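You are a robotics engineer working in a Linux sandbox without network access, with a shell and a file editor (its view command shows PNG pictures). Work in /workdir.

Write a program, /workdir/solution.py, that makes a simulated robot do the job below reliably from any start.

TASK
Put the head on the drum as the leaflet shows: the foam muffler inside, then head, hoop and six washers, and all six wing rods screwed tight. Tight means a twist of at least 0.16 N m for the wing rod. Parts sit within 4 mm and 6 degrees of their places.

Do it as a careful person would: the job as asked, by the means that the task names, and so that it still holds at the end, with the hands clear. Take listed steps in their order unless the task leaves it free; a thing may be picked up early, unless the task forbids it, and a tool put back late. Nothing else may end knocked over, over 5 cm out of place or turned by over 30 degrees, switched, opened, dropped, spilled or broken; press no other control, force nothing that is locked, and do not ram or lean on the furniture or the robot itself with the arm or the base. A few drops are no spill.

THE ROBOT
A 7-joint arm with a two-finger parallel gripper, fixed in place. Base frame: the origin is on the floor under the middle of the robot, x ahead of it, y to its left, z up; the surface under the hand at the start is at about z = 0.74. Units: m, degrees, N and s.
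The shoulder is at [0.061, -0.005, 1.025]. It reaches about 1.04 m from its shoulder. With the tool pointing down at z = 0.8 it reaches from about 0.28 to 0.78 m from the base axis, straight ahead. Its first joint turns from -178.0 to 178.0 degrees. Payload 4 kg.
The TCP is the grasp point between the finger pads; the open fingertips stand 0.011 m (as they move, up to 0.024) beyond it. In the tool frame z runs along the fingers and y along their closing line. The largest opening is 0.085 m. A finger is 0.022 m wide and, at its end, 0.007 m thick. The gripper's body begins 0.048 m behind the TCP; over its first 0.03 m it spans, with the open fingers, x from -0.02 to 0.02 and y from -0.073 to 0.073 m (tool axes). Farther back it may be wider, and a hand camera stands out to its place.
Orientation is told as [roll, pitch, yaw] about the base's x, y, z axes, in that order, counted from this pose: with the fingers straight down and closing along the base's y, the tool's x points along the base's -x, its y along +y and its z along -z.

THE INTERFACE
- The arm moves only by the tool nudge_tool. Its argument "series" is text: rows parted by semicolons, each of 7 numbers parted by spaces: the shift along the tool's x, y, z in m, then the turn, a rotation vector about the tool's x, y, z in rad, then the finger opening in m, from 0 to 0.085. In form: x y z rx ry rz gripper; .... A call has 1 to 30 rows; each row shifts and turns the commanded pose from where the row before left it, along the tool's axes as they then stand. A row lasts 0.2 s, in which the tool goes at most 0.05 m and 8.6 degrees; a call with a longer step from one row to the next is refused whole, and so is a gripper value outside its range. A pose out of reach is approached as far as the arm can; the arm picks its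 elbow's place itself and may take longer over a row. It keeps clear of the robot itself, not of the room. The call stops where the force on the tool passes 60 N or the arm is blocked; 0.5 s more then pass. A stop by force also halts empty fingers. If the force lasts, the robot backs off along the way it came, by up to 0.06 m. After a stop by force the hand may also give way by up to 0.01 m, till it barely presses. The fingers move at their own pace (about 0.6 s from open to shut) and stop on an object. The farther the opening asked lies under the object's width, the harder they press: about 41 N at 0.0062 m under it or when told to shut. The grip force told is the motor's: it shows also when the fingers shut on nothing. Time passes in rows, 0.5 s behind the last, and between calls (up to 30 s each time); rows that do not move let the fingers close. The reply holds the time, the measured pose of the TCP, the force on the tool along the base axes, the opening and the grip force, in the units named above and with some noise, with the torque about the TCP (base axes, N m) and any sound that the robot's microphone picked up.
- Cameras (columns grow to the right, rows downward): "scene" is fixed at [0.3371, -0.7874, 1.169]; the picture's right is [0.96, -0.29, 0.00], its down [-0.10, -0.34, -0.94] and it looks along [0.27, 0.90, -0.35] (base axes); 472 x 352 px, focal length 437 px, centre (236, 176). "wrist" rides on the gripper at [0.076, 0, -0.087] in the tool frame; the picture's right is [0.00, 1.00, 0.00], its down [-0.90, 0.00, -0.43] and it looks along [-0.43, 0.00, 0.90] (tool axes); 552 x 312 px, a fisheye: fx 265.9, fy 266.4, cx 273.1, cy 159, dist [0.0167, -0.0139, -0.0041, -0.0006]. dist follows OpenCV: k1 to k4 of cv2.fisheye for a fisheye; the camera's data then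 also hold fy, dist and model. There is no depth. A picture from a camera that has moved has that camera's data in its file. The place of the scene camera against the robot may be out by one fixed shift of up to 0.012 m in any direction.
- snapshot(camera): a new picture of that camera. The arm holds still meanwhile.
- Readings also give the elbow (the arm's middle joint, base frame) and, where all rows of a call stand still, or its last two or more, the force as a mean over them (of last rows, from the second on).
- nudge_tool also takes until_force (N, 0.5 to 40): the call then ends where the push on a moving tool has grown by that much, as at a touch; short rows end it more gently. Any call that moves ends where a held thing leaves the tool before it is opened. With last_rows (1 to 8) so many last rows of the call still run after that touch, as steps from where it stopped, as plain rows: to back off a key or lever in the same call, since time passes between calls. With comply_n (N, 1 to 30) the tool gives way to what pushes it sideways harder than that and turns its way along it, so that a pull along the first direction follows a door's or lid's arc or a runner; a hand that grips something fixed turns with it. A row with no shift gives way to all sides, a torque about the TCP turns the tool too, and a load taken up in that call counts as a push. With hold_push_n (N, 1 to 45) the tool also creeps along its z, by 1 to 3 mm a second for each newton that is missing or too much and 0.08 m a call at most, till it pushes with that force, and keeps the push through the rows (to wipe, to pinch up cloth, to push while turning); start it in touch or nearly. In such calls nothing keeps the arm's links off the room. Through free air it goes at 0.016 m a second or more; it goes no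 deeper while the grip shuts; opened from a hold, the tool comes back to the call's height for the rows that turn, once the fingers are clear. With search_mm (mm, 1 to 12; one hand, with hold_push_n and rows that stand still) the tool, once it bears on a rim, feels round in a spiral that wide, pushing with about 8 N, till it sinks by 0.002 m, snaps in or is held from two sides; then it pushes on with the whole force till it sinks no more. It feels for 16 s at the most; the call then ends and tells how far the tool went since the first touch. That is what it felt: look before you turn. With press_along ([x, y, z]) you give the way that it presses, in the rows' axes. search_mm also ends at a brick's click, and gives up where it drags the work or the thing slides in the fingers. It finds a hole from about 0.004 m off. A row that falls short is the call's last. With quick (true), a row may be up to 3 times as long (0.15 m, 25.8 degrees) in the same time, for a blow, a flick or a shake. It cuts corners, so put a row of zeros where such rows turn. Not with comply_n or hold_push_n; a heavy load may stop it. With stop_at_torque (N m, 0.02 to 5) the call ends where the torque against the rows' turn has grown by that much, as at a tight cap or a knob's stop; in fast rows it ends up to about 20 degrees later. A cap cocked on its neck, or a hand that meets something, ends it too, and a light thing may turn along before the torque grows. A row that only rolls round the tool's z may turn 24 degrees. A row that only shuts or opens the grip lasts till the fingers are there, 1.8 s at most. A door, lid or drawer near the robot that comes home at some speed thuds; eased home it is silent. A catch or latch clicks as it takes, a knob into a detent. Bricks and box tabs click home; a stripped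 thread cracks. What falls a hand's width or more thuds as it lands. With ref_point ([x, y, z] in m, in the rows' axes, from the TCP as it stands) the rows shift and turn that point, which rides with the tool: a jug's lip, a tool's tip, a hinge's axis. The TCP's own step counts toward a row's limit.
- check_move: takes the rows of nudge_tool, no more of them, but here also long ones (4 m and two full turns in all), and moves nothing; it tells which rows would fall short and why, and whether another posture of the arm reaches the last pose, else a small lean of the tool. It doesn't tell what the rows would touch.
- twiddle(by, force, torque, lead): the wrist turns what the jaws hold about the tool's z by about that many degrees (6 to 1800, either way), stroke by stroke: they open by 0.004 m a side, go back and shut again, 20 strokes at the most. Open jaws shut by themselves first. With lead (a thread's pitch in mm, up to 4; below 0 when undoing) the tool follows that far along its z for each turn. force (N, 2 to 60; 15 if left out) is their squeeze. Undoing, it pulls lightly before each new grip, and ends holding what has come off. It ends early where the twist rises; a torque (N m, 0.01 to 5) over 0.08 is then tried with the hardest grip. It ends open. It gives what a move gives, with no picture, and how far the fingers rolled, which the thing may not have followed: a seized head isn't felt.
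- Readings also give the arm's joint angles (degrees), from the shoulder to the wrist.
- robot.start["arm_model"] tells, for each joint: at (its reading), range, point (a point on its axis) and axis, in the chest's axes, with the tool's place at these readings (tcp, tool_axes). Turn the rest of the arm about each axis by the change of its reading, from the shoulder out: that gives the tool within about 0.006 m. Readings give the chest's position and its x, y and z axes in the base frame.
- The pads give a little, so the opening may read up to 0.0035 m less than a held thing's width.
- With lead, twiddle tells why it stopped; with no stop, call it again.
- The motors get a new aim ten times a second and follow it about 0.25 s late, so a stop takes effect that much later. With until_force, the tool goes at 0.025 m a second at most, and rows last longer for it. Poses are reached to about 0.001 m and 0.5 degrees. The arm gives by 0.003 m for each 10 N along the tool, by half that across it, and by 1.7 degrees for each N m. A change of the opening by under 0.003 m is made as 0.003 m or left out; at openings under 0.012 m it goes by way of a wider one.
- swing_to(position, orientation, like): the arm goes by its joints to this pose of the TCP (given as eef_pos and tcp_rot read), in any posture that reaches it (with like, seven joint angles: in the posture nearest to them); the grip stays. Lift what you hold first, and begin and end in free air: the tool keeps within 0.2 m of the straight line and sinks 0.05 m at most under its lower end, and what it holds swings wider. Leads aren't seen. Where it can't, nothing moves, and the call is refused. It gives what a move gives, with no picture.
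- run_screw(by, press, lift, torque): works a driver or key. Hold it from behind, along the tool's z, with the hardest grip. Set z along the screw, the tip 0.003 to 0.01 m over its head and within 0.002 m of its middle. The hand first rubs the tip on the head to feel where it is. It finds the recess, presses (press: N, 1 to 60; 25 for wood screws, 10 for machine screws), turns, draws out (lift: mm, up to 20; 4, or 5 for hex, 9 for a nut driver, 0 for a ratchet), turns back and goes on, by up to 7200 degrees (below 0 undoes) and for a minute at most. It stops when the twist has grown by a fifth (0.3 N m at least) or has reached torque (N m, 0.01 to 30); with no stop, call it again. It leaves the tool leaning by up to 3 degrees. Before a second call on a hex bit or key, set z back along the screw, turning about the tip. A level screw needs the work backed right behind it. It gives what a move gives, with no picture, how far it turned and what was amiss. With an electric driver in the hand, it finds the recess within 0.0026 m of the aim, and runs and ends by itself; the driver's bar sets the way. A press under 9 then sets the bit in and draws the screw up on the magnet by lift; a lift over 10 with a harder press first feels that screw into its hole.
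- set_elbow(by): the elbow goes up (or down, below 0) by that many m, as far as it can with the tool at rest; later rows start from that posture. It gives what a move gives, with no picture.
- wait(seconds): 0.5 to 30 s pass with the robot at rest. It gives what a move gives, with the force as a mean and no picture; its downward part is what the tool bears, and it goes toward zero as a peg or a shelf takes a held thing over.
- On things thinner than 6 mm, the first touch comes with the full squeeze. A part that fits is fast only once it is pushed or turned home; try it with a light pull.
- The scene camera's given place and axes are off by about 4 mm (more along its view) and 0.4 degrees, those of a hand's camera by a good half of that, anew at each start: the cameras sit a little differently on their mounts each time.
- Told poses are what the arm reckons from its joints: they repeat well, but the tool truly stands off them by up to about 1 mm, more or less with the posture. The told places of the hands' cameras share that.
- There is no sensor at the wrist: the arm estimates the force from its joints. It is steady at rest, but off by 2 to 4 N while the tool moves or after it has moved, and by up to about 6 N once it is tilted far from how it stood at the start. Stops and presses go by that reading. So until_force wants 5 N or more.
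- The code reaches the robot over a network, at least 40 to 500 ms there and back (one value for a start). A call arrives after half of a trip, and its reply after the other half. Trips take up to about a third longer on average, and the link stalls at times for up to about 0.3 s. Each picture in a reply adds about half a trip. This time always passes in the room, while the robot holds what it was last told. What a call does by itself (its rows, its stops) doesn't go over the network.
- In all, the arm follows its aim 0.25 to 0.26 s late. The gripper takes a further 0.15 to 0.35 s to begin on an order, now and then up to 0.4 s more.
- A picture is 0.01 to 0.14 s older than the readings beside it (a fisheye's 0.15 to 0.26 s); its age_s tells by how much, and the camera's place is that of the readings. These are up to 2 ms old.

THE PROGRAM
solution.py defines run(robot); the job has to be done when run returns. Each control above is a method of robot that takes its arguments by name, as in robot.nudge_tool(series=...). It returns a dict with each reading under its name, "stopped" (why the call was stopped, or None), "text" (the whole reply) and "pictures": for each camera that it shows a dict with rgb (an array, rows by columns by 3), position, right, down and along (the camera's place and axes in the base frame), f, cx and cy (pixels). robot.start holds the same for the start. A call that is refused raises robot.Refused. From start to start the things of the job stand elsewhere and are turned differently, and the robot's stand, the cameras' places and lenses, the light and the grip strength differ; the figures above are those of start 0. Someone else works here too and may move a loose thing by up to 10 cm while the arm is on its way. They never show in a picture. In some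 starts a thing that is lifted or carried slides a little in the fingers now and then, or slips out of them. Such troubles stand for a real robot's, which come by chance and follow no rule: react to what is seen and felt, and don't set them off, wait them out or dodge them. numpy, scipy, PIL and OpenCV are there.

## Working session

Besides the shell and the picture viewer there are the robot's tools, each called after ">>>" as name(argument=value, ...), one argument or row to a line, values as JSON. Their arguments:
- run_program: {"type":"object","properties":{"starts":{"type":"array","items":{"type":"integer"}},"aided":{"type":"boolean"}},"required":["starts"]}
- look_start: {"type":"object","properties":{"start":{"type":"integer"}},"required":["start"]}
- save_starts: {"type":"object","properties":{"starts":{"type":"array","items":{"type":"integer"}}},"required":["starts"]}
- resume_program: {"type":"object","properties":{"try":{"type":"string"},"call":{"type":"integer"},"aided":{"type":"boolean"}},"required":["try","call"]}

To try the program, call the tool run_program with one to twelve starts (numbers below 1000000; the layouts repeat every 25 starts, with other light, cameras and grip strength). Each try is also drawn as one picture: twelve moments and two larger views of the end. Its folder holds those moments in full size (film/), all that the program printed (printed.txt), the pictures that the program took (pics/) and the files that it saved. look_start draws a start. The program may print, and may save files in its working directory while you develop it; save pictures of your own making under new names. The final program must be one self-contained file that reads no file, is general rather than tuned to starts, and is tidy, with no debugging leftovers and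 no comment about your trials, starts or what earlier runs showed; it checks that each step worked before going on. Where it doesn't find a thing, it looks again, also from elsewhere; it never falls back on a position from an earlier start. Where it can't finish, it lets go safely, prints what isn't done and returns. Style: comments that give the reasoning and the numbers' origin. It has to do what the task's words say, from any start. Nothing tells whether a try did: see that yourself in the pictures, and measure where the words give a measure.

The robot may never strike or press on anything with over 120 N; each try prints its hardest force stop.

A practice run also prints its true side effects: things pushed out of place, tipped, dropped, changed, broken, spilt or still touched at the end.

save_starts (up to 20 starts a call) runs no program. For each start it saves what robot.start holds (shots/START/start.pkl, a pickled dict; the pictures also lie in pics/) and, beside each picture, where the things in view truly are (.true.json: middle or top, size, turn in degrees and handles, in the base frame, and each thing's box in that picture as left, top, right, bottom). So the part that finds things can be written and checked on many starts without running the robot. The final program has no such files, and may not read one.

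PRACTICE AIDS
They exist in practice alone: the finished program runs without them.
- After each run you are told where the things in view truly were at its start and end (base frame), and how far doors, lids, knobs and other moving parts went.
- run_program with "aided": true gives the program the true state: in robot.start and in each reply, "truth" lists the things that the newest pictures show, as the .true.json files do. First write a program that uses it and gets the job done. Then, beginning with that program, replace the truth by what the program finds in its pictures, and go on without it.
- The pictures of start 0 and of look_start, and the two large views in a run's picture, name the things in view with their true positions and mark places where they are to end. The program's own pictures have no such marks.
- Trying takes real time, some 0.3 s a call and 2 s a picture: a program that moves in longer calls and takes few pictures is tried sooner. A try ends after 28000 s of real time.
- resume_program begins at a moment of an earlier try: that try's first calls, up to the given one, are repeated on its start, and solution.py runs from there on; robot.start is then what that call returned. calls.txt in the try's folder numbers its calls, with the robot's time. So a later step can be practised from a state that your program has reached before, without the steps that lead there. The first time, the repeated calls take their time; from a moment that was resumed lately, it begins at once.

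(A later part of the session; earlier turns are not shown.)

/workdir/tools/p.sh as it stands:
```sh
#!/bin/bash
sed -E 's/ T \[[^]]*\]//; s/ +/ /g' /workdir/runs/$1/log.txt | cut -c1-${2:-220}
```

```bash
cd /workdir && for s in 126 137 127 140; do tools/p.sh 025_start$s 200 | grep -E "^(elbow|refused|\[)" | cut -c1-150; echo; done; tools/p.sh 025_start137 330 | grep -E "REFUSED|SWING" | head -5
```

```text
elbow 0.3 [ 54. 19. 1. 78. -0. 83. 127.] [ 54. 19. 1. 78. -0. 83. 127.] dt 1.4 [0. 0. 0.] [0.1449, 0.1061, 1.4229] clock: 1.4
[ 17.4 61.3 -114.9 77.4 64. 117.5 175.6]
elbow 0.05 [ 17. 61. -115. 77. 64. 118. 176.] [ 18. 61. -115. 77. 64. 118. 176.] dt 0.9 [-0.4 0.2 0. ] [0.413, 0.0961, 1.232] 
elbow 0.2 [ 18. 61. -115. 77. 64. 118. 176.] [ 18. 61. -115. 77. 64. 118. 176.] dt 0.9 [0. 0. 0.] [0.4138, 0.0961, 1.232] 
elbow 0.2 [ 18. 61. -115. 78. 64. 117. 175.] [ 18. 61. -115. 78. 64. 117. 175.] dt 0.9 [ 0.1 -0.1 0. ] [0.4141, 0.0961, 1.232] 
elbow 0.2 [ 78. 20. 36. 80. -12. 83. 42.] [60. 18. 10. 80. -4. 82. 34.] dt 1.8 [-0.1 0.1 0.1] [0.1309, 0.1111, 1.424] 
elbow 0.2 [60. 18. 10. 80. -4. 82. 34.] [60. 18. 10. 80. -4. 82. 34.] dt 0.9 [ 0. -0.1 -0.1] [0.1311, 0.112, 1.424] 

elbow 0.3 [-33. 22. -64. 81. 20. 88. 151.] [-18. 15. -37. 82. 9. 86. 161.] dt 1.7 [-0.1 0.2 0.1] [0.1599, -0.0399, 1.4321] clock: 1.7
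[ -30.4 57. -117.8 81.7 57. 117.6 175.6]
elbow 0.05 [ -30. 57. -118. 82. 57. 118. 176.] [ -30. 57. -118. 82. 57. 118. 176.] dt 0.9 [-0.3 0.3 0.2] [0.354, -0.1889, 1.2592] 
elbow 0.2 [ -30. 57. -118. 82. 57. 118. 176.] [ -30. 57. -118. 82. 57. 118. 176.] dt 0.8 [0. 0. 0.] [0.354, -0.1889, 1.2592] 
elbow 0.2 [ -30. 57. -118. 82. 57. 117. 175.] [ -30. 57. -118. 82. 57. 117. 175.] dt 0.8 [ 0. -0.1 0.1] [0.354, -0.1889, 1.2592] 
elbow 0.2 [20. 11. 13. 84. -3. 85. 37.] [20. 11. 13. 84. -3. 85. 37.] dt 1.0 [ 0.2 -0.2 -0.3] [0.141, 0.024, 1.4369] 
elbow 0.2 [20. 11. 13. 84. -3. 85. 37.] [20. 11. 13. 84. -3. 85. 37.] dt 0.9 [0. 0. 0.1] [0.141, 0.024, 1.4369] 

elbow 0.3 [ 55. 16. -0. 86. 0. 78. 125.] [ 55. 16. -0. 86. 0. 78. 125.] dt 0.9 [0. 0. 0.] [0.131, 0.0919, 1.4288] clock: 0.9
[ 18. 64.6 -118.2 85.2 63.8 117.5 175.4]
elbow 0.05 [ 18. 65. -118. 85. 64. 118. 175.] [ 18. 64. -118. 85. 64. 118. 175.] dt 0.9 [-0.1 0. 0. ] [0.424, 0.1019, 1.2109] 
elbow 0.2 [ 18. 64. -118. 85. 64. 118. 175.] [ 18. 64. -118. 85. 64. 118. 175.] dt 0.9 [0. 0. 0.] [0.424, 0.1019, 1.2109] 
elbow 0.2 [ 18. 65. -118. 86. 64. 117. 176.] [ 18. 64. -118. 86. 64. 117. 176.] dt 1.0 [ 0.1 -0.1 0.1] [0.424, 0.1012, 1.2111] 
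elbow 0.2 [76. 16. 29. 88. -8. 78. 45.] [76. 16. 28. 88. -8. 78. 45.] dt 0.9 [ 0.3 0.1 -0.2] [0.0953, 0.1169, 1.427] 
elbow 0.2 [76. 16. 28. 88. -8. 78. 45.] [76. 16. 28. 88. -8. 78. 45.] dt 0.9 [0. 0. 0.1] [0.0953, 0.1169, 1.427] 

elbow 0.3 [ 40. 12. -7. 85. 2. 83. 133.] [ 40. 12. -7. 85. 2. 83. 133.] dt 1.0 [0. 0. 0.] [0.1309, 0.0521, 1.4359] clock: 1.0
[ 5.2 59.3 -119. 84.5 58.1 117.4 175.3]
elbow 0.05 [ 5. 59. -119. 84. 58. 117. 175.] [ 5. 59. -119. 84. 58. 117. 175.] dt 1.0 [0. 0.1 0. ] [0.4191, 0.0169, 1.2448] 
elbow 0.2 [ 5. 59. -119. 84. 58. 117. 175.] [ 5. 59. -119. 84. 58. 117. 175.] dt 1.1 [0. 0. 0.] [0.4191, 0.0169, 1.2448] 
elbow 0.2 [ 5. 59. -119. 85. 58. 117. 176.] [ 5. 59. -119. 85. 58. 117. 176.] dt 1.0 [0.1 0. 0. ] [0.4192, 0.0181, 1.2449] 
elbow 0.2 [66. 12. 26. 87. -5. 82. 42.] [66. 12. 26. 87. -5. 82. 42.] dt 1.0 [ 0. 0.1 -0.3] [0.102, 0.079, 1.4361] 
elbow 0.2 [66. 12. 26. 87. -5. 82. 42.] [66. 12. 26. 87. -5. 82. 42.] dt 1.0 [ 0. -0.1 0.1] [0.102, 0.079, 1.4361] 

 SWING [20. 11. 13. 84. -3. 85. 37.] -> [-34. 50. 4. 19. 9. 111. -87.] 9s rows would give [-21. 57. 36. 56. -19. 73. -79.]
 SWING [-60. 42. -26. 90. 26. 41. -16.] -> [-54. 46. -1. 53. -12. 84. 101.] 8s rows would give [-74. 60. -53. 62. 34. 74. 77.]
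```

```bash
cd /workdir && wc -l src/*.py exp/*.py tools/*.py && cat tools/mk.sh
```

```text
   177 src/a_core.py
   101 src/b_solid.py
   197 src/c_arm.py
   154 src/d_view.py
    60 src/e_board.py
   144 src/f_fit.py
   146 src/g_rods.py
   165 src/h_things.py
   189 src/i_plan.py
   266 src/j_bench.py
   119 src/k_hand.py
   127 src/l_rack.py
   232 src/m_parts.py
   259 src/n_fasten.py
    46 exp/base.py
    63 exp/dev.py
    19 exp/e1.py
    33 exp/e10.py
     5 exp/e11.py
    37 exp/e12.py
    19 exp/e13.py
    22 exp/e14.py
    26 exp/e2.py
    20 exp/e3.py
    17 exp/e4.py
    19 exp/e5.py
    25 exp/e6.py
    13 exp/e7.py
    28 exp/e8.py
    13 exp/e9.py
    75 exp/hooks.py
    64 exp/j1.py
    25 exp/k1.py
     7 exp/r1.py
    52 tools/lib.py
    31 tools/lint.py
    31 tools/mock.py
    12 tools/mont.py
    49 tools/rodbench.py
    17 tools/rods.py
     8 tools/show.py
     5 tools/sub.py
    12 tools/truths.py
  3129 total
#!/bin/bash
cd /workdir; cat src/*.py exp/hooks.py exp/$1.py > solution.py; python3 -m py_compile solution.py
```

```bash
cd /workdir && cat src/a_core.py src/b_solid.py src/c_arm.py
```

```text
from contextlib import contextmanager, suppress
from functools import cached_property, lru_cache
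from itertools import islice, product

import cv2
import numpy as np
from scipy import ndimage
from scipy.optimize import least_squares, minimize
from scipy.spatial import cKDTree
from scipy.spatial.transform import Rotation

UP = np.array([0.0, 0.0, 1.0])
DOWN = np.diag([-1.0, 1.0, -1.0])      # tool axes at roll = pitch = yaw = 0
TABLE = 0.74
CAMERA = np.array([0.076, 0.0, -0.087])     # the hand's camera in the tool frame


class Failed(Exception):
    """A step could not be done."""


class Mishap(Failed):
    """A try at a step went wrong in a way that a fresh look and a new try may mend."""


def unit(v):
    v = np.asarray(v, float)
    return v / np.linalg.norm(v)


def turn(axis, degrees):
    return Rotation.from_rotvec(unit(axis) * np.radians(degrees)).as_matrix()


def heading(degrees):
    return np.array([np.cos(np.radians(degrees)), np.sin(np.radians(degrees)), 0.0])


def bearing(v):
    return float(np.degrees(np.arctan2(v[1], v[0])))


def wrap(degrees, period=360.0):
    return (degrees + period / 2) % period - period / 2


def angle(u, v):
    return float(np.degrees(np.arccos(np.clip(unit(u) @ unit(v), -1, 1))))


def turn_onto(u, v):
    """The least turn that takes one direction to the other."""
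    return turn(np.cross(u, v) + 1e-9, angle(u, v))


def turn_between(A, B):
    return float(np.degrees(np.arccos(np.clip((np.trace(A.T @ B) - 1) / 2, -1, 1))))


def at(p, z):
    return np.array([p[0], p[1], z])


def tool(yaw, lean=0.0, roll=0.0):
    """Tool axes: the fingers lean from straight down toward the heading yaw, and the
    camera (at roll 0) is behind them, looking that way too."""
    return turn(UP, yaw) @ turn([0, 1, 0], -lean) @ DOWN @ turn(UP, roll)


def frame(z, y):
    """Axes with the given z, and a y as near as can be to the given one."""
    z = unit(z)
    x = unit(np.cross(y, z))
    return np.column_stack([x, np.cross(z, x), z])


def tip_reach(opening):
    """How far the fingertips stand beyond the TCP. They swing on parallel links, 57.5 mm long,
    which gives the stated 11 mm when open and 24 mm when shut."""
    return np.sqrt(0.0575 ** 2 - (opening / 2 - 0.0055) ** 2) - 0.033


class Kinematics:
    """The arm's own model, used to choose postures that keep clear of the joint limits."""

    def __init__(self, start):
        model = start["arm_model"]
        chest = np.array(start["chest position"])
        self.zero = np.array(model["at"], float)
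        self.limit = np.array(model["range"], float)
        self.points = np.array(model["point"]) + chest
        self.axes = np.array([unit(a) for a in model["axis"]])
        self.cross = np.array([np.cross(np.eye(3), a) for a in self.axes])
        self.tcp = np.array(model["tcp"]) + chest
        self.tool_axes = Rotation.from_matrix(np.array(model["tool_axes"]).T).as_matrix()

    def forward(self, q):
        """TCP, tool axes, and the place and axis of every joint."""
        R, t = np.eye(3), np.zeros(3)
        points, axes = np.empty((7, 3)), np.empty((7, 3))
        for i, a in enumerate(np.radians(q - self.zero)):
            points[i], axes[i] = R @ self.points[i] + t, R @ self.axes[i]
            K = self.cross[i]
            R = R @ (np.eye(3) + np.sin(a) * K + (1 - np.cos(a)) * K @ K)
            t = points[i] - R @ self.points[i]
        return R @ self.tcp + t, R @ self.tool_axes, points, axes

    def solve(self, p, R, q, swivel=0.05):
        """Damped least squares from q; by default the elbow's swivel (joint 3) is nearly held."""
        q = np.array(q, float)
        weight = np.array([1, 1, swivel, 1, 1, 1, 1])
        for _ in range(40):
            here, axes_now, points, axes = self.forward(q)
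            error = np.r_[p - here, 0.3 * Rotation.from_matrix(R @ axes_now.T).as_rotvec()]
            size = np.linalg.norm(error)
            if size < 3e-4:
                return q
            J = np.vstack([np.cross(axes, here - points).T, 0.3 * axes.T]) * weight
            step = weight * (J.T @ np.linalg.solve(J @ J.T + 2e-4 * np.eye(6), error))
            q += np.degrees(step * min(1.0, 0.5 / np.abs(step).max()))
        return None

    def margin(self, q):
        """Degrees left to the nearest joint limit; a nearly straight elbow counts as one."""
        return min(np.min(q - self.limit[:, 0]), np.min(self.limit[:, 1] - q), q[3] - 12)

    def awkward(self, q):
        """How much a posture is to be avoided: near a limit, with the elbow swung out or low, or the
        wrist turned over or nearly straight."""
        return (3 * max(25 - self.margin(q), 0) + 0.8 * abs(q[2]) + 2 * max(q[1] - 80, 0)
                + 0.6 * max(abs(q[4]) - 90, 0) + 2 * max(20 - abs(q[5]), 0))

    def track(self, q, poses):
        """The posture that rows through these poses end in, for the arm follows them with the least
        motion of its joints; None if that runs into a limit."""
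        least = min(2, self.margin(q) - 1)
        for p, R in poses:
            q = self.solve(p, R, q, swivel=1)
            if q is None or self.margin(q) < least:
                return None
        return q

    def postures(self, p, R):
        """Elbow-up postures that reach the pose, with either bend of the wrist."""
        wrist = p - 0.31 * R[:, 2]
        found = []
        for swivel in (0, 25, -25, 55, -55):
            seed = [bearing(wrist - self.points[0]) + 0.5 * swivel, 40, swivel, 80, 0, 0, 0]
            q = self.aim_wrist(wrist, R, np.array(seed, float))
            q = None if q is None else self.solve(p, R, q)
            if q is None:
                continue
            for flip in (0, 1):
                other = wrap(q + flip * np.array([0, 0, 0, 0, 180, -2 * q[5], 180]))
                other = self.solve(p, R, other)
                if other is not None and self.margin(wrap(other)) > 0:
                    found.append(wrap(other))
        return found

    def aim_wrist(self, wrist, R, q):
        """A first guess: joints 1, 2 and 4 bring the wrist there, 5 to 7 give the orientation."""
        for _ in range(15):
            _, _, points, axes = self.forward(q)
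            error = wrist - points[5]
            if np.linalg.norm(error) < 0.004:
                break
            J = np.cross(axes[[0, 1, 3]], points[5] - points[[0, 1, 3]]).T
            step = J.T @ np.linalg.solve(J @ J.T + 1e-3 * np.eye(3), error)
            q[[0, 1, 3]] += np.degrees(step * min(1.0, 0.4 / np.abs(step).max()))
        else:
            if np.linalg.norm(error) > 0.02:
                return None
        _, straight, _, axes = self.forward(q)
        basis = frame(axes[4], axes[5])
        a, b, c = Rotation.from_matrix(basis.T @ R @ straight.T @ basis).as_euler("ZYZ", degrees=True)
        q[4:] = a, b, c * np.sign(axes[4] @ axes[6])
        return q


# ---------------------------------------------------------------------------- solids

class Box:
    def __init__(self, centre, axes, half):
        self.centre, self.axes, self.half = np.array(centre), axes, np.array(half)
        self.reach = np.linalg.norm(half)

    def distance(self, points):
        d = np.abs((points - self.centre) @ self.axes) - self.half
        return np.linalg.norm(np.maximum(d, 0), axis=-1) + np.minimum(d.max(-1), 0)

    def entry(self, eye, rays):
        """How far along each ray from the eye the box begins; 9 where the ray misses it."""
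        start, way = (eye - self.centre) @ self.axes, rays @ self.axes + 1e-12
        a, b = (-self.half - start) / way, (self.half - start) / way
        enter = np.minimum(a, b).max(-1)
        return np.where((enter < np.maximum(a, b).min(-1)) & (enter > 0), enter, 9.0)


class Cylinder:
    """From one end's middle to the other's; with a bore it is a tube."""

    def __init__(self, a, b, radius, bore=None):
        self.centre, self.axis = (a + b) / 2, unit(b - a)
        self.half, self.radius, self.bore = np.linalg.norm(b - a) / 2, radius, bore
        self.reach = np.hypot(self.half, radius)

    def distance(self, points):
        v = points - self.centre
        h = v @ self.axis
        r = np.sqrt(np.maximum((v * v).sum(-1) - h * h, 0))
        across = r - self.radius if self.bore is None else np.maximum(r - self.radius, self.bore - r)
        along = np.abs(h) - self.half
        return np.hypot(np.maximum(across, 0), np.maximum(along, 0)) + np.minimum(np.maximum(across, along), 0)

    def entry(self, eye, rays):
        """How far along each ray from the eye the cylinder begins; 9 where the ray misses it."""
        axes = frame(self.axis, [0.6, 0.7, 0.1])
        start, way = (eye - self.centre) @ axes, rays @ axes + 1e-12
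        flat = (way[..., :2] ** 2).sum(-1)
        nearest = -(way[..., :2] @ start[:2]) / flat
        chord = nearest ** 2 - (start[:2] @ start[:2] - self.radius ** 2) / flat
        a, b = (-self.half - start[2]) / way[..., 2], (self.half - start[2]) / way[..., 2]
        enter = np.maximum(nearest - np.sqrt(np.abs(chord)), np.minimum(a, b))
        leave = np.minimum(nearest + np.sqrt(np.abs(chord)), np.maximum(a, b))
        return np.where((chord > 0) & (enter < leave) & (enter > 0), enter, 9.0)


class Heap:
    """A shapeless thing, as a cloud of balls."""

    def __init__(self, points, radius):
        self.tree, self.radius, self.centre = cKDTree(points), radius, points.mean(0)
        self.reach = np.linalg.norm(points - self.centre, axis=1).max() + radius

    def distance(self, points):
        return np.minimum(self.tree.query(points, distance_upper_bound=0.08)[0], 0.08) - self.radius


def post(p, low, high, radius, bore=None):
    return Cylinder(at(p, low), at(p, high), radius, bore)


@lru_cache(None)
def hand_shape(opening):
    """The hand as balls (x, y, z, radius) in the tool frame. The fingertips are bare points of
    their surface; the rest, measured off pictures of the hand, is a little too big."""
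    tip, h = tip_reach(opening), opening / 2
    balls = []
    for back, thick in ((0, .007), (.004, .007), (.008, .007), (.013, .008), (.019, .009), (.026, .012),
                        (.0375, .020)):
        balls += [(x, side * y, tip - back, 0) for x in np.linspace(-.011, .011, 6)
                  for y in (h, h + thick) for side in (-1, 1)]
    for back, wide in ((.047, .031), (.059, .041), (.072, .052), (.087, .063), (.104, .063)):
        outer = min(h + wide, .075)
        balls += [(x, y, tip - back, .009) for x in (-.012, .012)
                  for y in np.linspace(.009 - outer, outer - .009, 7) if back > .06 or abs(y) > h + .008]
    balls += [(0, 0, z, .05) for z in np.arange(-.115, -.33, -.03)]
    balls += [(.078, y, -.095, .022) for y in (-.008, .008)] + [(.055, 0, -.115, .022)]
    balls += [(.055, y, -.175, .032) for y in (-.02, .02)]
    return np.array(balls)


TIP_CORNERS = [0, 1, 2, 3, 20, 21, 22, 23]      # among the hand's balls


def gaps(points, radii, solids):
    """The least gap between a group of balls (the last axis but one) and the table or the solids."""
    gap = (points[..., 2] - radii).min(-1) - TABLE
    low, high = points.reshape(-1, 3).min(0), points.reshape(-1, 3).max(0)
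    for solid in solids:
        if np.linalg.norm(solid.centre - np.clip(solid.centre, low, high)) < solid.reach + 0.08:
            gap = np.minimum(gap, (solid.distance(points) - radii).min(-1))
    return gap


def clearance(p, R, balls, solids):
    """The gap that balls riding with a tool at this pose, or at each of many poses, keep to the solids."""
    return gaps(p[..., None, :] + balls[:, :3] @ np.swapaxes(R, -1, -2), balls[:, 3], solids)


# ---------------------------------------------------------------------------- the arm

class Arm:
    """Moves the tool to poses given in the base frame."""

    def __init__(self, robot):
        self.robot = robot
        self.kin = Kinematics(robot.start)
        self.read(robot.start)
        self.grip = min(self.opening, 0.085)
        self.load = np.zeros((0, 4))        # what the hand holds, as balls in the tool frame
        self.rebase()

    def read(self, reply):
        self.reply = reply
        self.p = np.array(reply["eef_pos"], float)
        self.R = Rotation.from_euler("xyz", reply["tcp_rot"], degrees=True).as_matrix() @ DOWN
        self.q = np.array(reply["joint angles"], float)
        self.force = np.array(reply["wrist_force"], float)
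        self.opening = reply["opening"]
        self.stopped = reply["stopped"]
        return reply

    def rebase(self):
        """Rows count from the commanded pose, which is not told: take the measured one for it."""
        self.aim_p, self.aim_R, self.samples = self.p, self.R, 1

    def refine(self, at_most=4):
        """In free air the arm comes to rest within about 0.7 mm of its commanded pose, now on this
        side and now on that, so a running mean of the readings finds that pose."""
        self.samples = min(self.samples + 1, at_most)
        spin = Rotation.from_matrix(self.aim_R.T @ self.R).as_rotvec()
        self.aim_p = self.aim_p + (self.p - self.aim_p) / self.samples
        self.aim_R = self.aim_R @ Rotation.from_rotvec(spin / self.samples).as_matrix()

    def send(self, rows, **options):
        for i in range(0, len(rows), 30):
            series = "; ".join(" ".join("%.6f" % x for x in row) for row in rows[i:i + 30])
            self.read(self.robot.nudge_tool(series=series, **options))
            if self.stopped:
                break

    def rows(self, poses, step=0.045, twist=8.0):
        """Straight legs through the poses, cut into rows of at most this step (m) and twist (degrees)."""
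        rows, p0, R0 = [], self.aim_p, self.aim_R
        for p, R in poses:
            shift, spin = p - p0, Rotation.from_matrix(R0.T @ R).as_rotvec()
            n = int(np.ceil(max(np.linalg.norm(shift) / step, np.degrees(np.linalg.norm(spin)) / twist, 1)))
            for i in range(n):
                axes = R0 @ Rotation.from_rotvec(spin * i / n).as_matrix()
                rows.append([*(axes.T @ shift / n), *(spin / n), self.grip])
            p0, R0 = p, R
        return rows

    def follow(self, poses, step=0.045, twist=8.0, **options):
        """Goes through the poses; True if nothing stopped it."""
        self.send(self.rows(poses, step, twist), **options)
        self.aim_p, self.aim_R = poses[-1]
        if self.stopped or "hold_push_n" in options:
            self.rebase()
        return not self.stopped

    def move(self, p, R=None, **options):
        return self.follow([(np.array(p, float), self.aim_R if R is None else R)], **options)

    def shift(self, by, **options):
        return self.move(self.aim_p + by, **options)

    def roll(self, degrees, advance=0.0, twist=23.0, **options):
        """Turns about the tool's z by rows of at most this twist, and goes so far along it."""
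        n = int(abs(degrees) / twist) + 1
        self.send([[0, 0, advance / n, 0, 0, np.radians(degrees) / n, self.grip]] * n, **options)
        self.aim_p, self.aim_R = self.aim_p + advance * self.aim_R[:, 2], self.aim_R @ turn(UP, degrees)
        if self.stopped:
            self.rebase()

    def rest(self, seconds=0.5):
        self.read(self.robot.wait(seconds=seconds))

    def set_grip(self, opening):
        self.grip = float(np.clip(opening, 0, 0.085))
        self.send([[0, 0, 0, 0, 0, 0, self.grip]])
        return self.opening

    def arrived(self):
        return np.linalg.norm(self.p - self.aim_p) < 0.004 and turn_between(self.R, self.aim_R) < 2.5

    def strain(self, q):
        return 0.2 * np.abs(q - self.q).max() + self.kin.awkward(q)

    def postures(self, p, R):
        """The postures that have a pose in comfortable reach, best first."""
        return sorted([q for q in self.kin.postures(p, R) if self.kin.margin(q) > 6], key=self.strain)

    def reaches(self, p, R):
        return bool(self.postures(p, R))

    def raised(self, p, R, q, height):
        """The pose lifted to that height, and drawn in toward the shoulder or pushed out from it if reach
        calls for that, with its posture."""
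        inward = unit(at(self.kin.points[1] - p, 0))
        for draw in sorted(np.arange(-0.1, 0.2, 0.02), key=abs):
            there = at(p, max(height, p[2])) + inward * draw
            posture = self.kin.solve(there, R, q)
            if posture is not None and self.kin.margin(posture) > min(3, self.kin.margin(q) - 1):
                return there, posture
        return p, q

    def sweep(self, first, last):
        """The poses that the tool takes when all joints go evenly from one posture to another."""
        poses = [self.kin.forward(first + (last - first) * t)[:2] for t in np.linspace(0, 1, 41)]
        step, twist = (0.03, 5.5) if len(self.load) else (0.042, 7.6)
        pace = np.cumsum([0] + [max(np.linalg.norm(p - o) / step, turn_between(R, O) / twist)
                                for (o, O), (p, R) in zip(poses, poses[1:])])
        marks = np.interp(np.linspace(0, pace[-1], int(pace[-1]) + 2), pace, np.linspace(0, 1, 41))
        return [self.kin.forward(first + (last - first) * t)[:2] for t in marks]

    def route(self, p, R, goal, solids, heights):
        """Up, across at the first of the heights that is clear of the solids, and down to a posture: the
        poses on the way and the posture over the goal. None if no height is clear."""
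        balls = np.vstack([hand_shape(round(max(self.grip, self.opening), 3)), self.load])
        for height in heights:
            up, first = self.raised(self.aim_p, self.aim_R, self.q, height)
            over, last = self.raised(p, R, goal, height)
            across = self.sweep(first, last)
            if clearance(*map(np.array, zip(*across)), balls, solids).min() > 0.015:
                return [(up, self.aim_R)] + across[1:-1] + [(over, R)], last
        return None

    def swing(self, goal, pose=None):
        """Goes by the joints to a posture, in legs so short that the tool strays and sinks less than
        swing_to allows, for then it takes the straight way. False if that is refused."""
        def direct(first, last):
            way = np.array([pose[0] for pose in self.sweep(first, last)])
            return min(way[0, 2], way[-1, 2]) - way[:, 2].min() < 0.03 and \
                np.linalg.norm(way - np.linspace(way[0], way[-1], len(way)), axis=1).max() < 0.12

        for legs in range(1, 9):
            stops = np.linspace(self.q, goal, legs + 1)
            if all(map(direct, stops, stops[1:])):
                break
        poses = [self.kin.forward(q)[:2] for q in stops[1:]]
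        for q, (p, R) in zip(stops[1:], poses[:-1] + [pose or poses[-1]]):
            angles = Rotation.from_matrix(R @ DOWN.T @ turn([0, 1, 0], 0.001)).as_euler("xyz", degrees=True)
            try:
                self.read(self.robot.swing_to(position=p.tolist(), orientation=angles.tolist(), like=q.tolist()))
            except self.robot.Refused as refusal:
                LOG('   REFUSED', self.q.round(), q.round(), goal.round(), p, refusal)
                return False
            self.aim_p, self.aim_R, self.samples = p, R, 4
            self.report_trouble()
        return True

    def swing_round(self, goal, pose):
        """The hand may have no room to turn while the arm is folded up: this turns it with the arm raised
        and half stretched, where it hangs free over all that is on the table."""
        return all(self.swing(np.r_[q[0], 15, 0, 85, q[4:]]) for q in (self.q, goal)) and self.swing(goal, pose)

    def travel(self, p, R, solids):
        """Goes to a pose over the solids: by rows if they lead to a good posture, else by the slower swing."""
        p = np.array(p, float)
        goals = self.postures(p, R)
        for goal in goals[:4]:
            lowest = max(p[2], self.aim_p[2])
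            heights = [lowest] + [h for h in (0.87, 0.90, 0.93, 0.97, 1.01, 1.06, 1.12) if h > lowest + 0.01]
            route = self.route(p, R, goal, solids, heights)
            end = route and self.kin.track(self.q, route[0] + [(p, R)])
            if end is not None and self.kin.awkward(end) < self.kin.awkward(goal) + 25:
                self.follow(route[0])
                self.report_trouble()
                ROWS(self, route, end)
                break
            route = self.route(p, R, goal, solids, [max(lowest, 0.97)] + [h for h in heights[1:] if h > 0.97])
            if route:
                MARK(self)
                self.move(*route[0][0])
                self.report_trouble()
                if self.swing(route[1], route[0][-1]) or self.swing_round(route[1], route[0][-1]):
                    SWUNG(self, end)
                    break
        else:
            raise Mishap("there is no way to a place" if goals else "a place is out of reach")
        self.refine()
        if np.linalg.norm(p - self.aim_p) > 1e-4:
            self.move(p, R)
            self.report_trouble()
            self.refine()
        if not self.arrived():
            self.rebase()
            raise Mishap("the arm fell short of a place")

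    def report_trouble(self):
        if self.stopped:
            self.rebase()
            raise Mishap("the move was stopped: " + self.stopped)
```

```bash
cd /workdir && cat src/d_view.py src/e_board.py src/f_fit.py
```

```text
# ---------------------------------------------------------------------------- pictures

class View:
    """A picture of the hand's fisheye camera. `mount` is what is known of the camera's seat error,
    a shift (m) and a turn (rad) in its own axes; `gain` takes out the colour cast; `hand` is the
    tool's pose and opening; `screens` are solids that hide what is behind them."""

    def __init__(self, picture, mount, gain, hand, screens=()):
        self.rgb = np.asarray(picture["rgb"], np.float32) * np.float32(gain)
        self.height, self.width = self.rgb.shape[:2]
        told = np.column_stack([picture["right"], picture["down"], picture["along"]])
        self.told_axes = Rotation.from_matrix(told).as_matrix()
        self.told_origin = np.array(picture["position"], float)
        self.focal = np.array([picture["f"], picture.get("fy", picture["f"])])
        self.centre = np.array([picture["cx"], picture["cy"]])
        self.k = np.array(picture["dist"], float)
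        self.seat(mount)
        self.screens = screens
        self.free = self.clear_of_hand(*hand)
        self.smooth = cv2.GaussianBlur(self.rgb, (0, 0), 0.7)
        # Logarithms make colours and contrasts the same in light and shade; the 8 tames the noise in the dark.
        self.log = np.log(self.smooth + 8)
        self.warm = self.log[..., 0] - self.log[..., 1]
        self.blue = self.log[..., 2] - self.log[..., 1]

    def clear_of_hand(self, p, R, opening):
        """The pixels that show neither the fingers nor the lens's black corners."""
        rows, columns = np.mgrid[:self.height, :self.width]
        off_axis = np.hypot(columns - self.centre[0], rows - self.centre[1]) / self.focal[0]
        free = (off_axis < 1.08).astype(np.uint8)
        balls = hand_shape(round(opening, 3))
        for side in (-1, 1):
            finger = balls[(side * balls[:, 1] > opening / 2 - 1e-3) & (balls[:, 2] > -0.06)]
            for part in (finger[finger[:, 3] == 0], finger[finger[:, 2] < tip_reach(opening) - 0.037]):
                outline = cv2.convexHull(self.project(p + part[:, :3] @ R.T).astype(np.int32))
                cv2.fillConvexPoly(free, outline, 0)
        return cv2.erode(free, np.ones((13, 13)), borderValue=0).astype(np.float32)

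    def seat(self, mount):
        self.origin = self.told_origin + self.told_axes @ mount[:3]
        self.axes = self.told_axes @ Rotation.from_rotvec(mount[3:6]).as_matrix()

    def bend(self, theta):
        t = theta * theta
        return theta * (1 + t * (self.k[0] + t * (self.k[1] + t * (self.k[2] + t * self.k[3]))))

    def project(self, points):
        c = (np.asarray(points) - self.origin) @ self.axes
        r = np.maximum(np.hypot(c[..., 0], c[..., 1]), 1e-9)
        theta = np.arctan2(r, c[..., 2])
        radius = self.bend(np.minimum(theta, 1.3)) + 5 * np.maximum(theta - 1.3, 0)
        return self.centre + self.focal * c[..., :2] * (radius / r)[..., None]

    def rays(self, pixels):
        m = (np.asarray(pixels, float) - self.centre) / self.focal
        radius = np.maximum(np.hypot(m[..., 0], m[..., 1]), 1e-9)
        theta = radius.copy()
        for _ in range(6):
            theta = np.minimum(theta + radius - self.bend(theta), 1.4)
        c = np.concatenate([m * (np.sin(theta) / radius)[..., None], np.cos(theta)[..., None]], -1)
        return c @ self.axes.T

    def on_level(self, pixels, z):
        d = self.rays(pixels)
        return self.origin + d * ((z - self.origin[2]) / np.minimum(d[..., 2], -1e-3))[..., None]

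    def sample(self, image, pixels):
        """The image's values at these pixels, interpolated; zero outside."""
        flat = np.asarray(pixels, np.float32).reshape(-1, 2)
        padded = np.zeros((len(flat) // 1000 + 1, 1000, 2), np.float32)     # OpenCV wants a picture's shape
        padded.reshape(-1, 2)[:len(flat)] = flat
        values = cv2.remap(np.asarray(image, np.float32), padded, None, cv2.INTER_LINEAR)
        return values.reshape(-1, *image.shape[2:])[:len(flat)].reshape(np.shape(pixels)[:-1] + image.shape[2:])

    @cached_property
    def depth(self):
        """How far off each pixel's sight line meets a screen, as far as 1 m; 0 where the hand is."""
        rows, columns = np.mgrid[:self.height:2, :self.width:2] + 0.5
        rays = self.rays(np.dstack([columns, rows]))
        depth = np.min([np.ones(rows.shape)] + [solid.entry(self.origin, rays) for solid in self.screens], 0)
        return np.float32(depth).repeat(2, 0).repeat(2, 1)[:self.height, :self.width] * self.free

    def shows(self, points, pixels):
        """Which of the points are in the picture, and hidden neither by the hand nor by a screen."""
        return np.linalg.norm(points - self.origin, axis=-1) < self.sample(self.depth, pixels) + 0.004

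    # Colour classes, as log(red / green) and log(blue / green) after the cast is taken out:
    # table -0.21, -0.24; wood 0.18, -0.35; foam 0.13, -0.65; washers 0.9, -0.2; shirt 0.6, -0.5.
    @cached_property
    def red(self):
        return np.minimum(self.warm + self.blue, 0.45) * (self.blue < 0.2)

    @cached_property
    def dark(self):
        return -self.log[..., 1]

    @cached_property
    def black(self):
        return -self.log.max(2)

    @cached_property
    def greyness(self):
        """Zero for the table, for wood and for their blends; 0.3 for black, white and steel."""
        return self.blue + 0.316 + 0.244 * self.warm

    @cached_property
    def steel(self):
        return np.clip((self.greyness - 0.13) / 0.1, -1, 1)

    @cached_property
    def foam(self):
        yellow = np.minimum((-self.blue - 1.3 * self.warm - 0.25) / 0.15, (self.warm + 0.06) / 0.06)
        return np.clip(yellow, 0, 1)

    @cached_property
    def cloth(self):
        return np.float32(self.warm > 0.42)

    @cached_property
    def rod(self):
        """How much each pixel looks like part of a wing rod (0 to 1): greyer than the ground about it, as
        black as only a wing is, or a thin warm streak, the steel shank, on the green table."""
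        grey = self.greyness
        ground = np.float32((self.green() | self.wood()) & (self.free > 0) & (grey < 0.16))
        usual = cv2.GaussianBlur(grey * ground, (0, 0), 12) / (cv2.GaussianBlur(ground, (0, 0), 12) + 1e-4)
        value = self.smooth.max(2)
        light = np.median(value[ground > 0]) if ground.any() else 100
        dent = cv2.morphologyEx(self.log[..., 1], cv2.MORPH_BLACKHAT, np.ones((29, 29)))
        black = np.maximum(np.minimum((dent - 0.3) / 0.4, (0.45 - value / light) / 0.15),
                           np.minimum((dent - 0.85) / 0.25, (0.75 - value / light) / 0.15))
        behind = cv2.morphologyEx(self.warm, cv2.MORPH_OPEN, np.ones((13, 13)))
        streak = (self.warm - behind - 0.06) / 0.12 * (behind < -0.08)
        rod = np.maximum((grey - usual - 0.03) / 0.12, streak) * (self.warm < 0.45)     # no washer or cloth
        rod = np.clip(np.maximum(rod, black), 0, 1)
        # Anything too wide for a wing is something else: the drum head, a cloth, the floor.
        wide = cv2.morphologyEx(cv2.blur(rod, (5, 5)), cv2.MORPH_OPEN, np.ones((45, 45)))
        return np.clip(rod - cv2.dilate(wide, np.ones((9, 9))), 0, 1) * (self.blue < 0.2)

    def green(self):
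        return (self.warm < -0.08) & (self.blue < -0.08)

    def wood(self):
        return (self.warm > 0.05) & (self.warm < 0.36) & (self.blue < -0.18) & (self.blue > -0.52)


def colour_gain(rgb):
    """Channel gains that give the green table its usual colour."""
    pixels = cv2.blur(np.asarray(rgb, np.float32), (5, 5)).reshape(-1, 3)
    table = pixels[(pixels[:, 1] > 1.1 * pixels[:, [0, 2]].max(1)) & (pixels[:, 1] > 60)]
    if len(table) < 2000:
        return np.ones(3)
    return np.array([0.795, 1.0, 0.77]) / np.median(table / table[:, 1:2], axis=0)


# ---------------------------------------------------------------------------- the work board

class Board:
    """The work board and its fixtures. Its frame has a pointing away from the robot and b to the
    left; all sizes were measured off calibrated pictures."""
    TOP, HALF = 0.754, np.array([0.165, 0.435])
    RACK_TOP, STRIP_TOP, ROW = 0.792, 0.770, -0.142

    def __init__(self, x, y, yaw):
        self.origin, self.yaw, self.axes = np.array([x, y, 0.0]), yaw, turn(UP, yaw)
        self.rack_holes = [self.place(self.ROW, 0.17 + 0.047 * k, self.RACK_TOP) for k in range(6)]
        self.washer_seats = [self.place(self.ROW, -0.18 - 0.045 * k, self.STRIP_TOP) for k in range(6)]
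        self.rack = self.block(-0.157, -0.127, 0.15, 0.425, self.RACK_TOP)
        self.solids = [self.block(-0.165, 0.165, -0.435, 0.435, self.TOP), self.rack,
                       self.block(-0.157, -0.127, -0.42, -0.165, self.STRIP_TOP),
                       post(self.place(0.022, 0.295), TABLE, 0.798, 0.06)]      # the head's pedestal
        self.leaflet = self.block(0.19, 0.40, -0.21, 0.21, 1.0)

    def place(self, a, b, z=0.0):
        return self.origin + self.axes @ [a, b, z]

    def moved(self, dx, dy, degrees):
        return Board(self.origin[0] + dx, self.origin[1] + dy, self.yaw + degrees)

    def local(self, points):
        return (points - self.origin) @ self.axes

    def grid(self, corner, far_corner, step, heights):
        a, b, z = np.meshgrid(*[np.arange(low, high, step) for low, high in zip(corner, far_corner)], heights)
        return np.column_stack([a.ravel(), b.ravel(), z.ravel()]) @ self.axes.T + self.origin

    def block(self, a0, a1, b0, b1, top):
        return Box(self.place((a0 + a1) / 2, (b0 + b1) / 2, (TABLE + top) / 2), self.axes,
                   [(a1 - a0) / 2, (b1 - b0) / 2, (top - TABLE) / 2])


def find_board(views):
    """Lays the board's outline over a bird's-eye map of wood against table. Gives the best board and
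    the share of its outline that the pictures bear out."""
    cell = 0.006
    x, y = np.meshgrid(np.arange(-0.5, 1.4, cell), np.arange(-1.3, 1.3, cell), indexing="ij")
    votes = np.zeros(x.shape, np.float32)
    for view in views:
        pixels = view.project(np.stack([x, y, np.full(x.shape, Board.TOP)], -1))
        votes += view.sample((1.0 * view.wood() - view.green()) * view.free, pixels)
    votes = np.clip(votes, -1, 1)
    u, v = np.meshgrid(*[np.arange(-85, 86) * cell] * 2, indexing="ij")
    best = (-np.inf, None)
    for yaw in np.arange(-90, 90, 2.0):
        c, s = heading(yaw)[:2]
        outside = np.maximum(np.abs(c * u + s * v) - Board.HALF[0], np.abs(c * v - s * u) - Board.HALF[1])
        stencil = np.float32(-np.clip(outside / cell, -1, 1) * (np.abs(outside) < 0.035))
        score = cv2.filter2D(votes, -1, stencil, borderType=cv2.BORDER_CONSTANT) / np.abs(stencil).sum()
        i = np.unravel_index(np.argmax(score), score.shape)
        if score[i] > best[0]:
            best = (score[i], (x[i], y[i], yaw))
    share, (x, y, yaw) = best
    return Board(x, y, yaw if heading(yaw)[:2] @ [x, y] > 0 else wrap(yaw + 180)), share


# ---------------------------------------------------------------------------- fitting shapes to pictures

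def ring(radius, z=0.0, centre=(0.0, 0.0), n=24):
    t = np.arange(n) * 2 * np.pi / n
    return np.column_stack([centre[0] + radius * np.cos(t), centre[1] + radius * np.sin(t), np.full(n, z)])


def barrel(radius, low, high, n=24):
    return np.vstack([ring(radius, low, n=n), ring(radius, high, n=n)])


class Shape:
    """What a thing looks like: convex parts in its own frame, and the paint (a channel of View) that is
    high on it. Of a solid only the common outline of the parts shows, else each part's own; outlines
    nearer to its axis than `core` are left out."""

    def __init__(self, parts, paint=None, solid=True, core=0.0):
        self.parts, self.paint, self.solid, self.core = parts, paint, solid, core


def outline(view, shape, p, R):
    """Visible points along the shape's outline, in its frame, with their outward normals in the picture."""
    hulls, points, normals, owner = [], [], [], []
    for k, part in enumerate(shape.parts):
        pixels = view.project(p + part @ R.T)
        order = cv2.convexHull(pixels.astype(np.float32), returnPoints=False).ravel()
        order = np.append(order, order[0])
        sides = np.diff(pixels[order], axis=0)
        lengths = np.hypot(*sides.T) + 1e-9
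        outward = sides[:, ::-1] * [1, -1] / lengths[:, None]
        hulls.append((outward, (outward * pixels[order[:-1]]).sum(1)))
        walked = np.cumsum(lengths)
        marks = np.linspace(0, walked[-1], int(np.clip(walked[-1] / 2.5, 8, 120)), endpoint=False)
        i = np.searchsorted(walked, marks, side="right")
        back = ((walked[i] - marks) / lengths[i])[:, None]
        points.append(part[order[i]] * back + part[order[i + 1]] * (1 - back))
        normals.append(outward[i])
        owner.append(np.full(len(i), k))
    points, normals, owner = np.vstack(points), np.vstack(normals), np.concatenate(owner)
    world = p + points @ R.T
    pixels = view.project(world)
    keep = view.shows(world, pixels) & (np.hypot(points[:, 0], points[:, 1]) >= shape.core)
    if shape.solid:
        for k, (outward, offsets) in enumerate(hulls):
            keep &= (owner == k) | (((pixels + 1.5 * normals) @ outward.T - offsets).max(1) > 0)
    return points[keep], normals[keep]


def edges_near(view, paint, pixels, normals, span):
    """For each outline point, how far out along its normal the clearest edge lies, and how clear it is
    (0 to 1). A paint is a channel that is high inside the body; without one, any change of colour counts."""
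    steps = np.arange(-span - 1, span + 1.1, 0.5)
    profile = view.sample(getattr(view, paint or "smooth"), pixels[:, None] + normals[:, None] * steps[:, None])
    drop = profile[:, :-4] - profile[:, 4:]
    if paint:
        drop = np.maximum(drop, 0)
    else:
        drop = np.linalg.norm(drop, axis=-1) / (profile.mean((1, 2))[:, None] + 20)
    steps = steps[2:-2]
    peaks = np.zeros(drop.shape, bool)
    peaks[:, 1:-1] = (drop[:, 1:-1] >= drop[:, :-2]) & (drop[:, 1:-1] > drop[:, 2:])
    merit = peaks * drop / (drop + 0.25) * np.exp(-0.5 * (steps / span) ** 2)
    i, rows = np.clip(merit.argmax(1), 1, len(steps) - 2), np.arange(len(drop))
    before, top, after = drop[rows, i - 1], drop[rows, i], drop[rows, i + 1]
    fine = 0.25 * (after - before) / np.maximum(2 * top - before - after, 1e-6)
    return steps[i] + np.clip(fine, -0.25, 0.25), peaks[rows, i] * np.clip(top / 0.15 - 0.4, 0, 1)


def fit(views, shape, p, R, play, spans=(5, 3, 2, 2)):
    """Pulls a shape's outline onto the edges in the pictures, searching so many pixels to either side in
    each round. The paint tells which edge is meant, but misplaces it by a pixel, so the narrow rounds do
    without. `play` is how far the guess may be out along and about the base axes (m, degrees; 0 holds it).
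    Gives the pose and the share of the visible outline that lies on an edge."""
    scale = np.r_[play[:3], np.radians(play[3:])]
    x, share = np.zeros(6), 0.0

    def pose(x):
        return p + x[:3] * scale[:3], Rotation.from_rotvec(x[3:] * scale[3:]).as_matrix() @ R

    for span in spans:
        here, axes = pose(x)
        slopes, misses, clear = [], [], []
        for view in views:
            points, normals = outline(view, shape, here, axes)
            if not len(points):
                continue
            arms = points @ axes.T
            pixels = view.project(here + arms)
            miss, clearness = edges_near(view, shape.paint if span > 2 else None, pixels, normals, span)
            push = np.stack([((view.project(here + arms + 1e-4 * e) - pixels) * normals).sum(1) / 1e-4
                             for e in np.eye(3)], 1)
            slopes.append(np.hstack([push, np.cross(arms, push)]) * scale)
            misses.append(miss)
            clear.append(clearness)
        if sum(map(len, misses)) < 8:
            return p, R, 0.0
        J, miss, clear = np.vstack(slopes), np.concatenate(misses), np.concatenate(clear)
        step = np.zeros(6)
        for width in span * np.array([2.0, 0.8, 0.5, 0.35, 0.3]):
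            # Neighbouring points err together, so each counts as if it were a few pixels unsure.
            weight = 0.3 * clear / (1 + ((miss - J @ step) / width) ** 2) ** 2
            step = np.linalg.solve(J.T @ (J * weight[:, None]) + np.eye(6), J.T @ (weight * miss) - x)
        x = x + step
        share = np.mean(clear * (np.abs(miss - J @ step) < 1))
    return (*pose(x), share)


def seek(views, paint, marks, guess, reach, yaws, lifts):
    """Slides, turns and lifts a pattern of marks (x, y, z, weight) within reach of the guess to where it
    gathers most paint."""
    steps = np.arange(-reach, reach + 0.001, 0.003)
    grid = guess + np.array([(x, y, z) for x in steps for y in steps for z in lifts])
    images = [cv2.GaussianBlur(getattr(view, paint), (0, 0), 1.5) * view.free for view in views]
    scores = np.zeros((len(yaws), len(grid)))
    for score, yaw in zip(scores, yaws):
        points = grid[:, None] + marks[:, :3] @ turn(UP, yaw).T
        for view, image in zip(views, images):
            score += view.sample(image, view.project(points)) @ marks[:, 3]
    k, i = np.unravel_index(np.argmax(scores), scores.shape)
    return grid[i], turn(UP, yaws[k])


def votes(views, images, points):
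    """The mean of the images over the pictures that show each point. Near pictures count more, and one
    picture alone is held in doubt."""
    total, weights = np.zeros(len(points)), np.zeros(len(points))
    for view, image in zip(views, images):
        pixels = view.project(points)
        weight = view.shows(points, pixels) * 0.06 / ((points - view.origin) ** 2).sum(1)
        total += weight * view.sample(image, pixels)
        weights += weight
    return total / (weights + 1)


def peaks(points, scores, least, apart):
    """The best-scoring points, no two nearer than `apart`."""
    points = points[scores > least][np.argsort(-scores[scores > least])]
    found = []
    while len(points):
        found.append(points[0])
        points = points[np.linalg.norm(points - points[0], axis=1) > apart]
    return found
```

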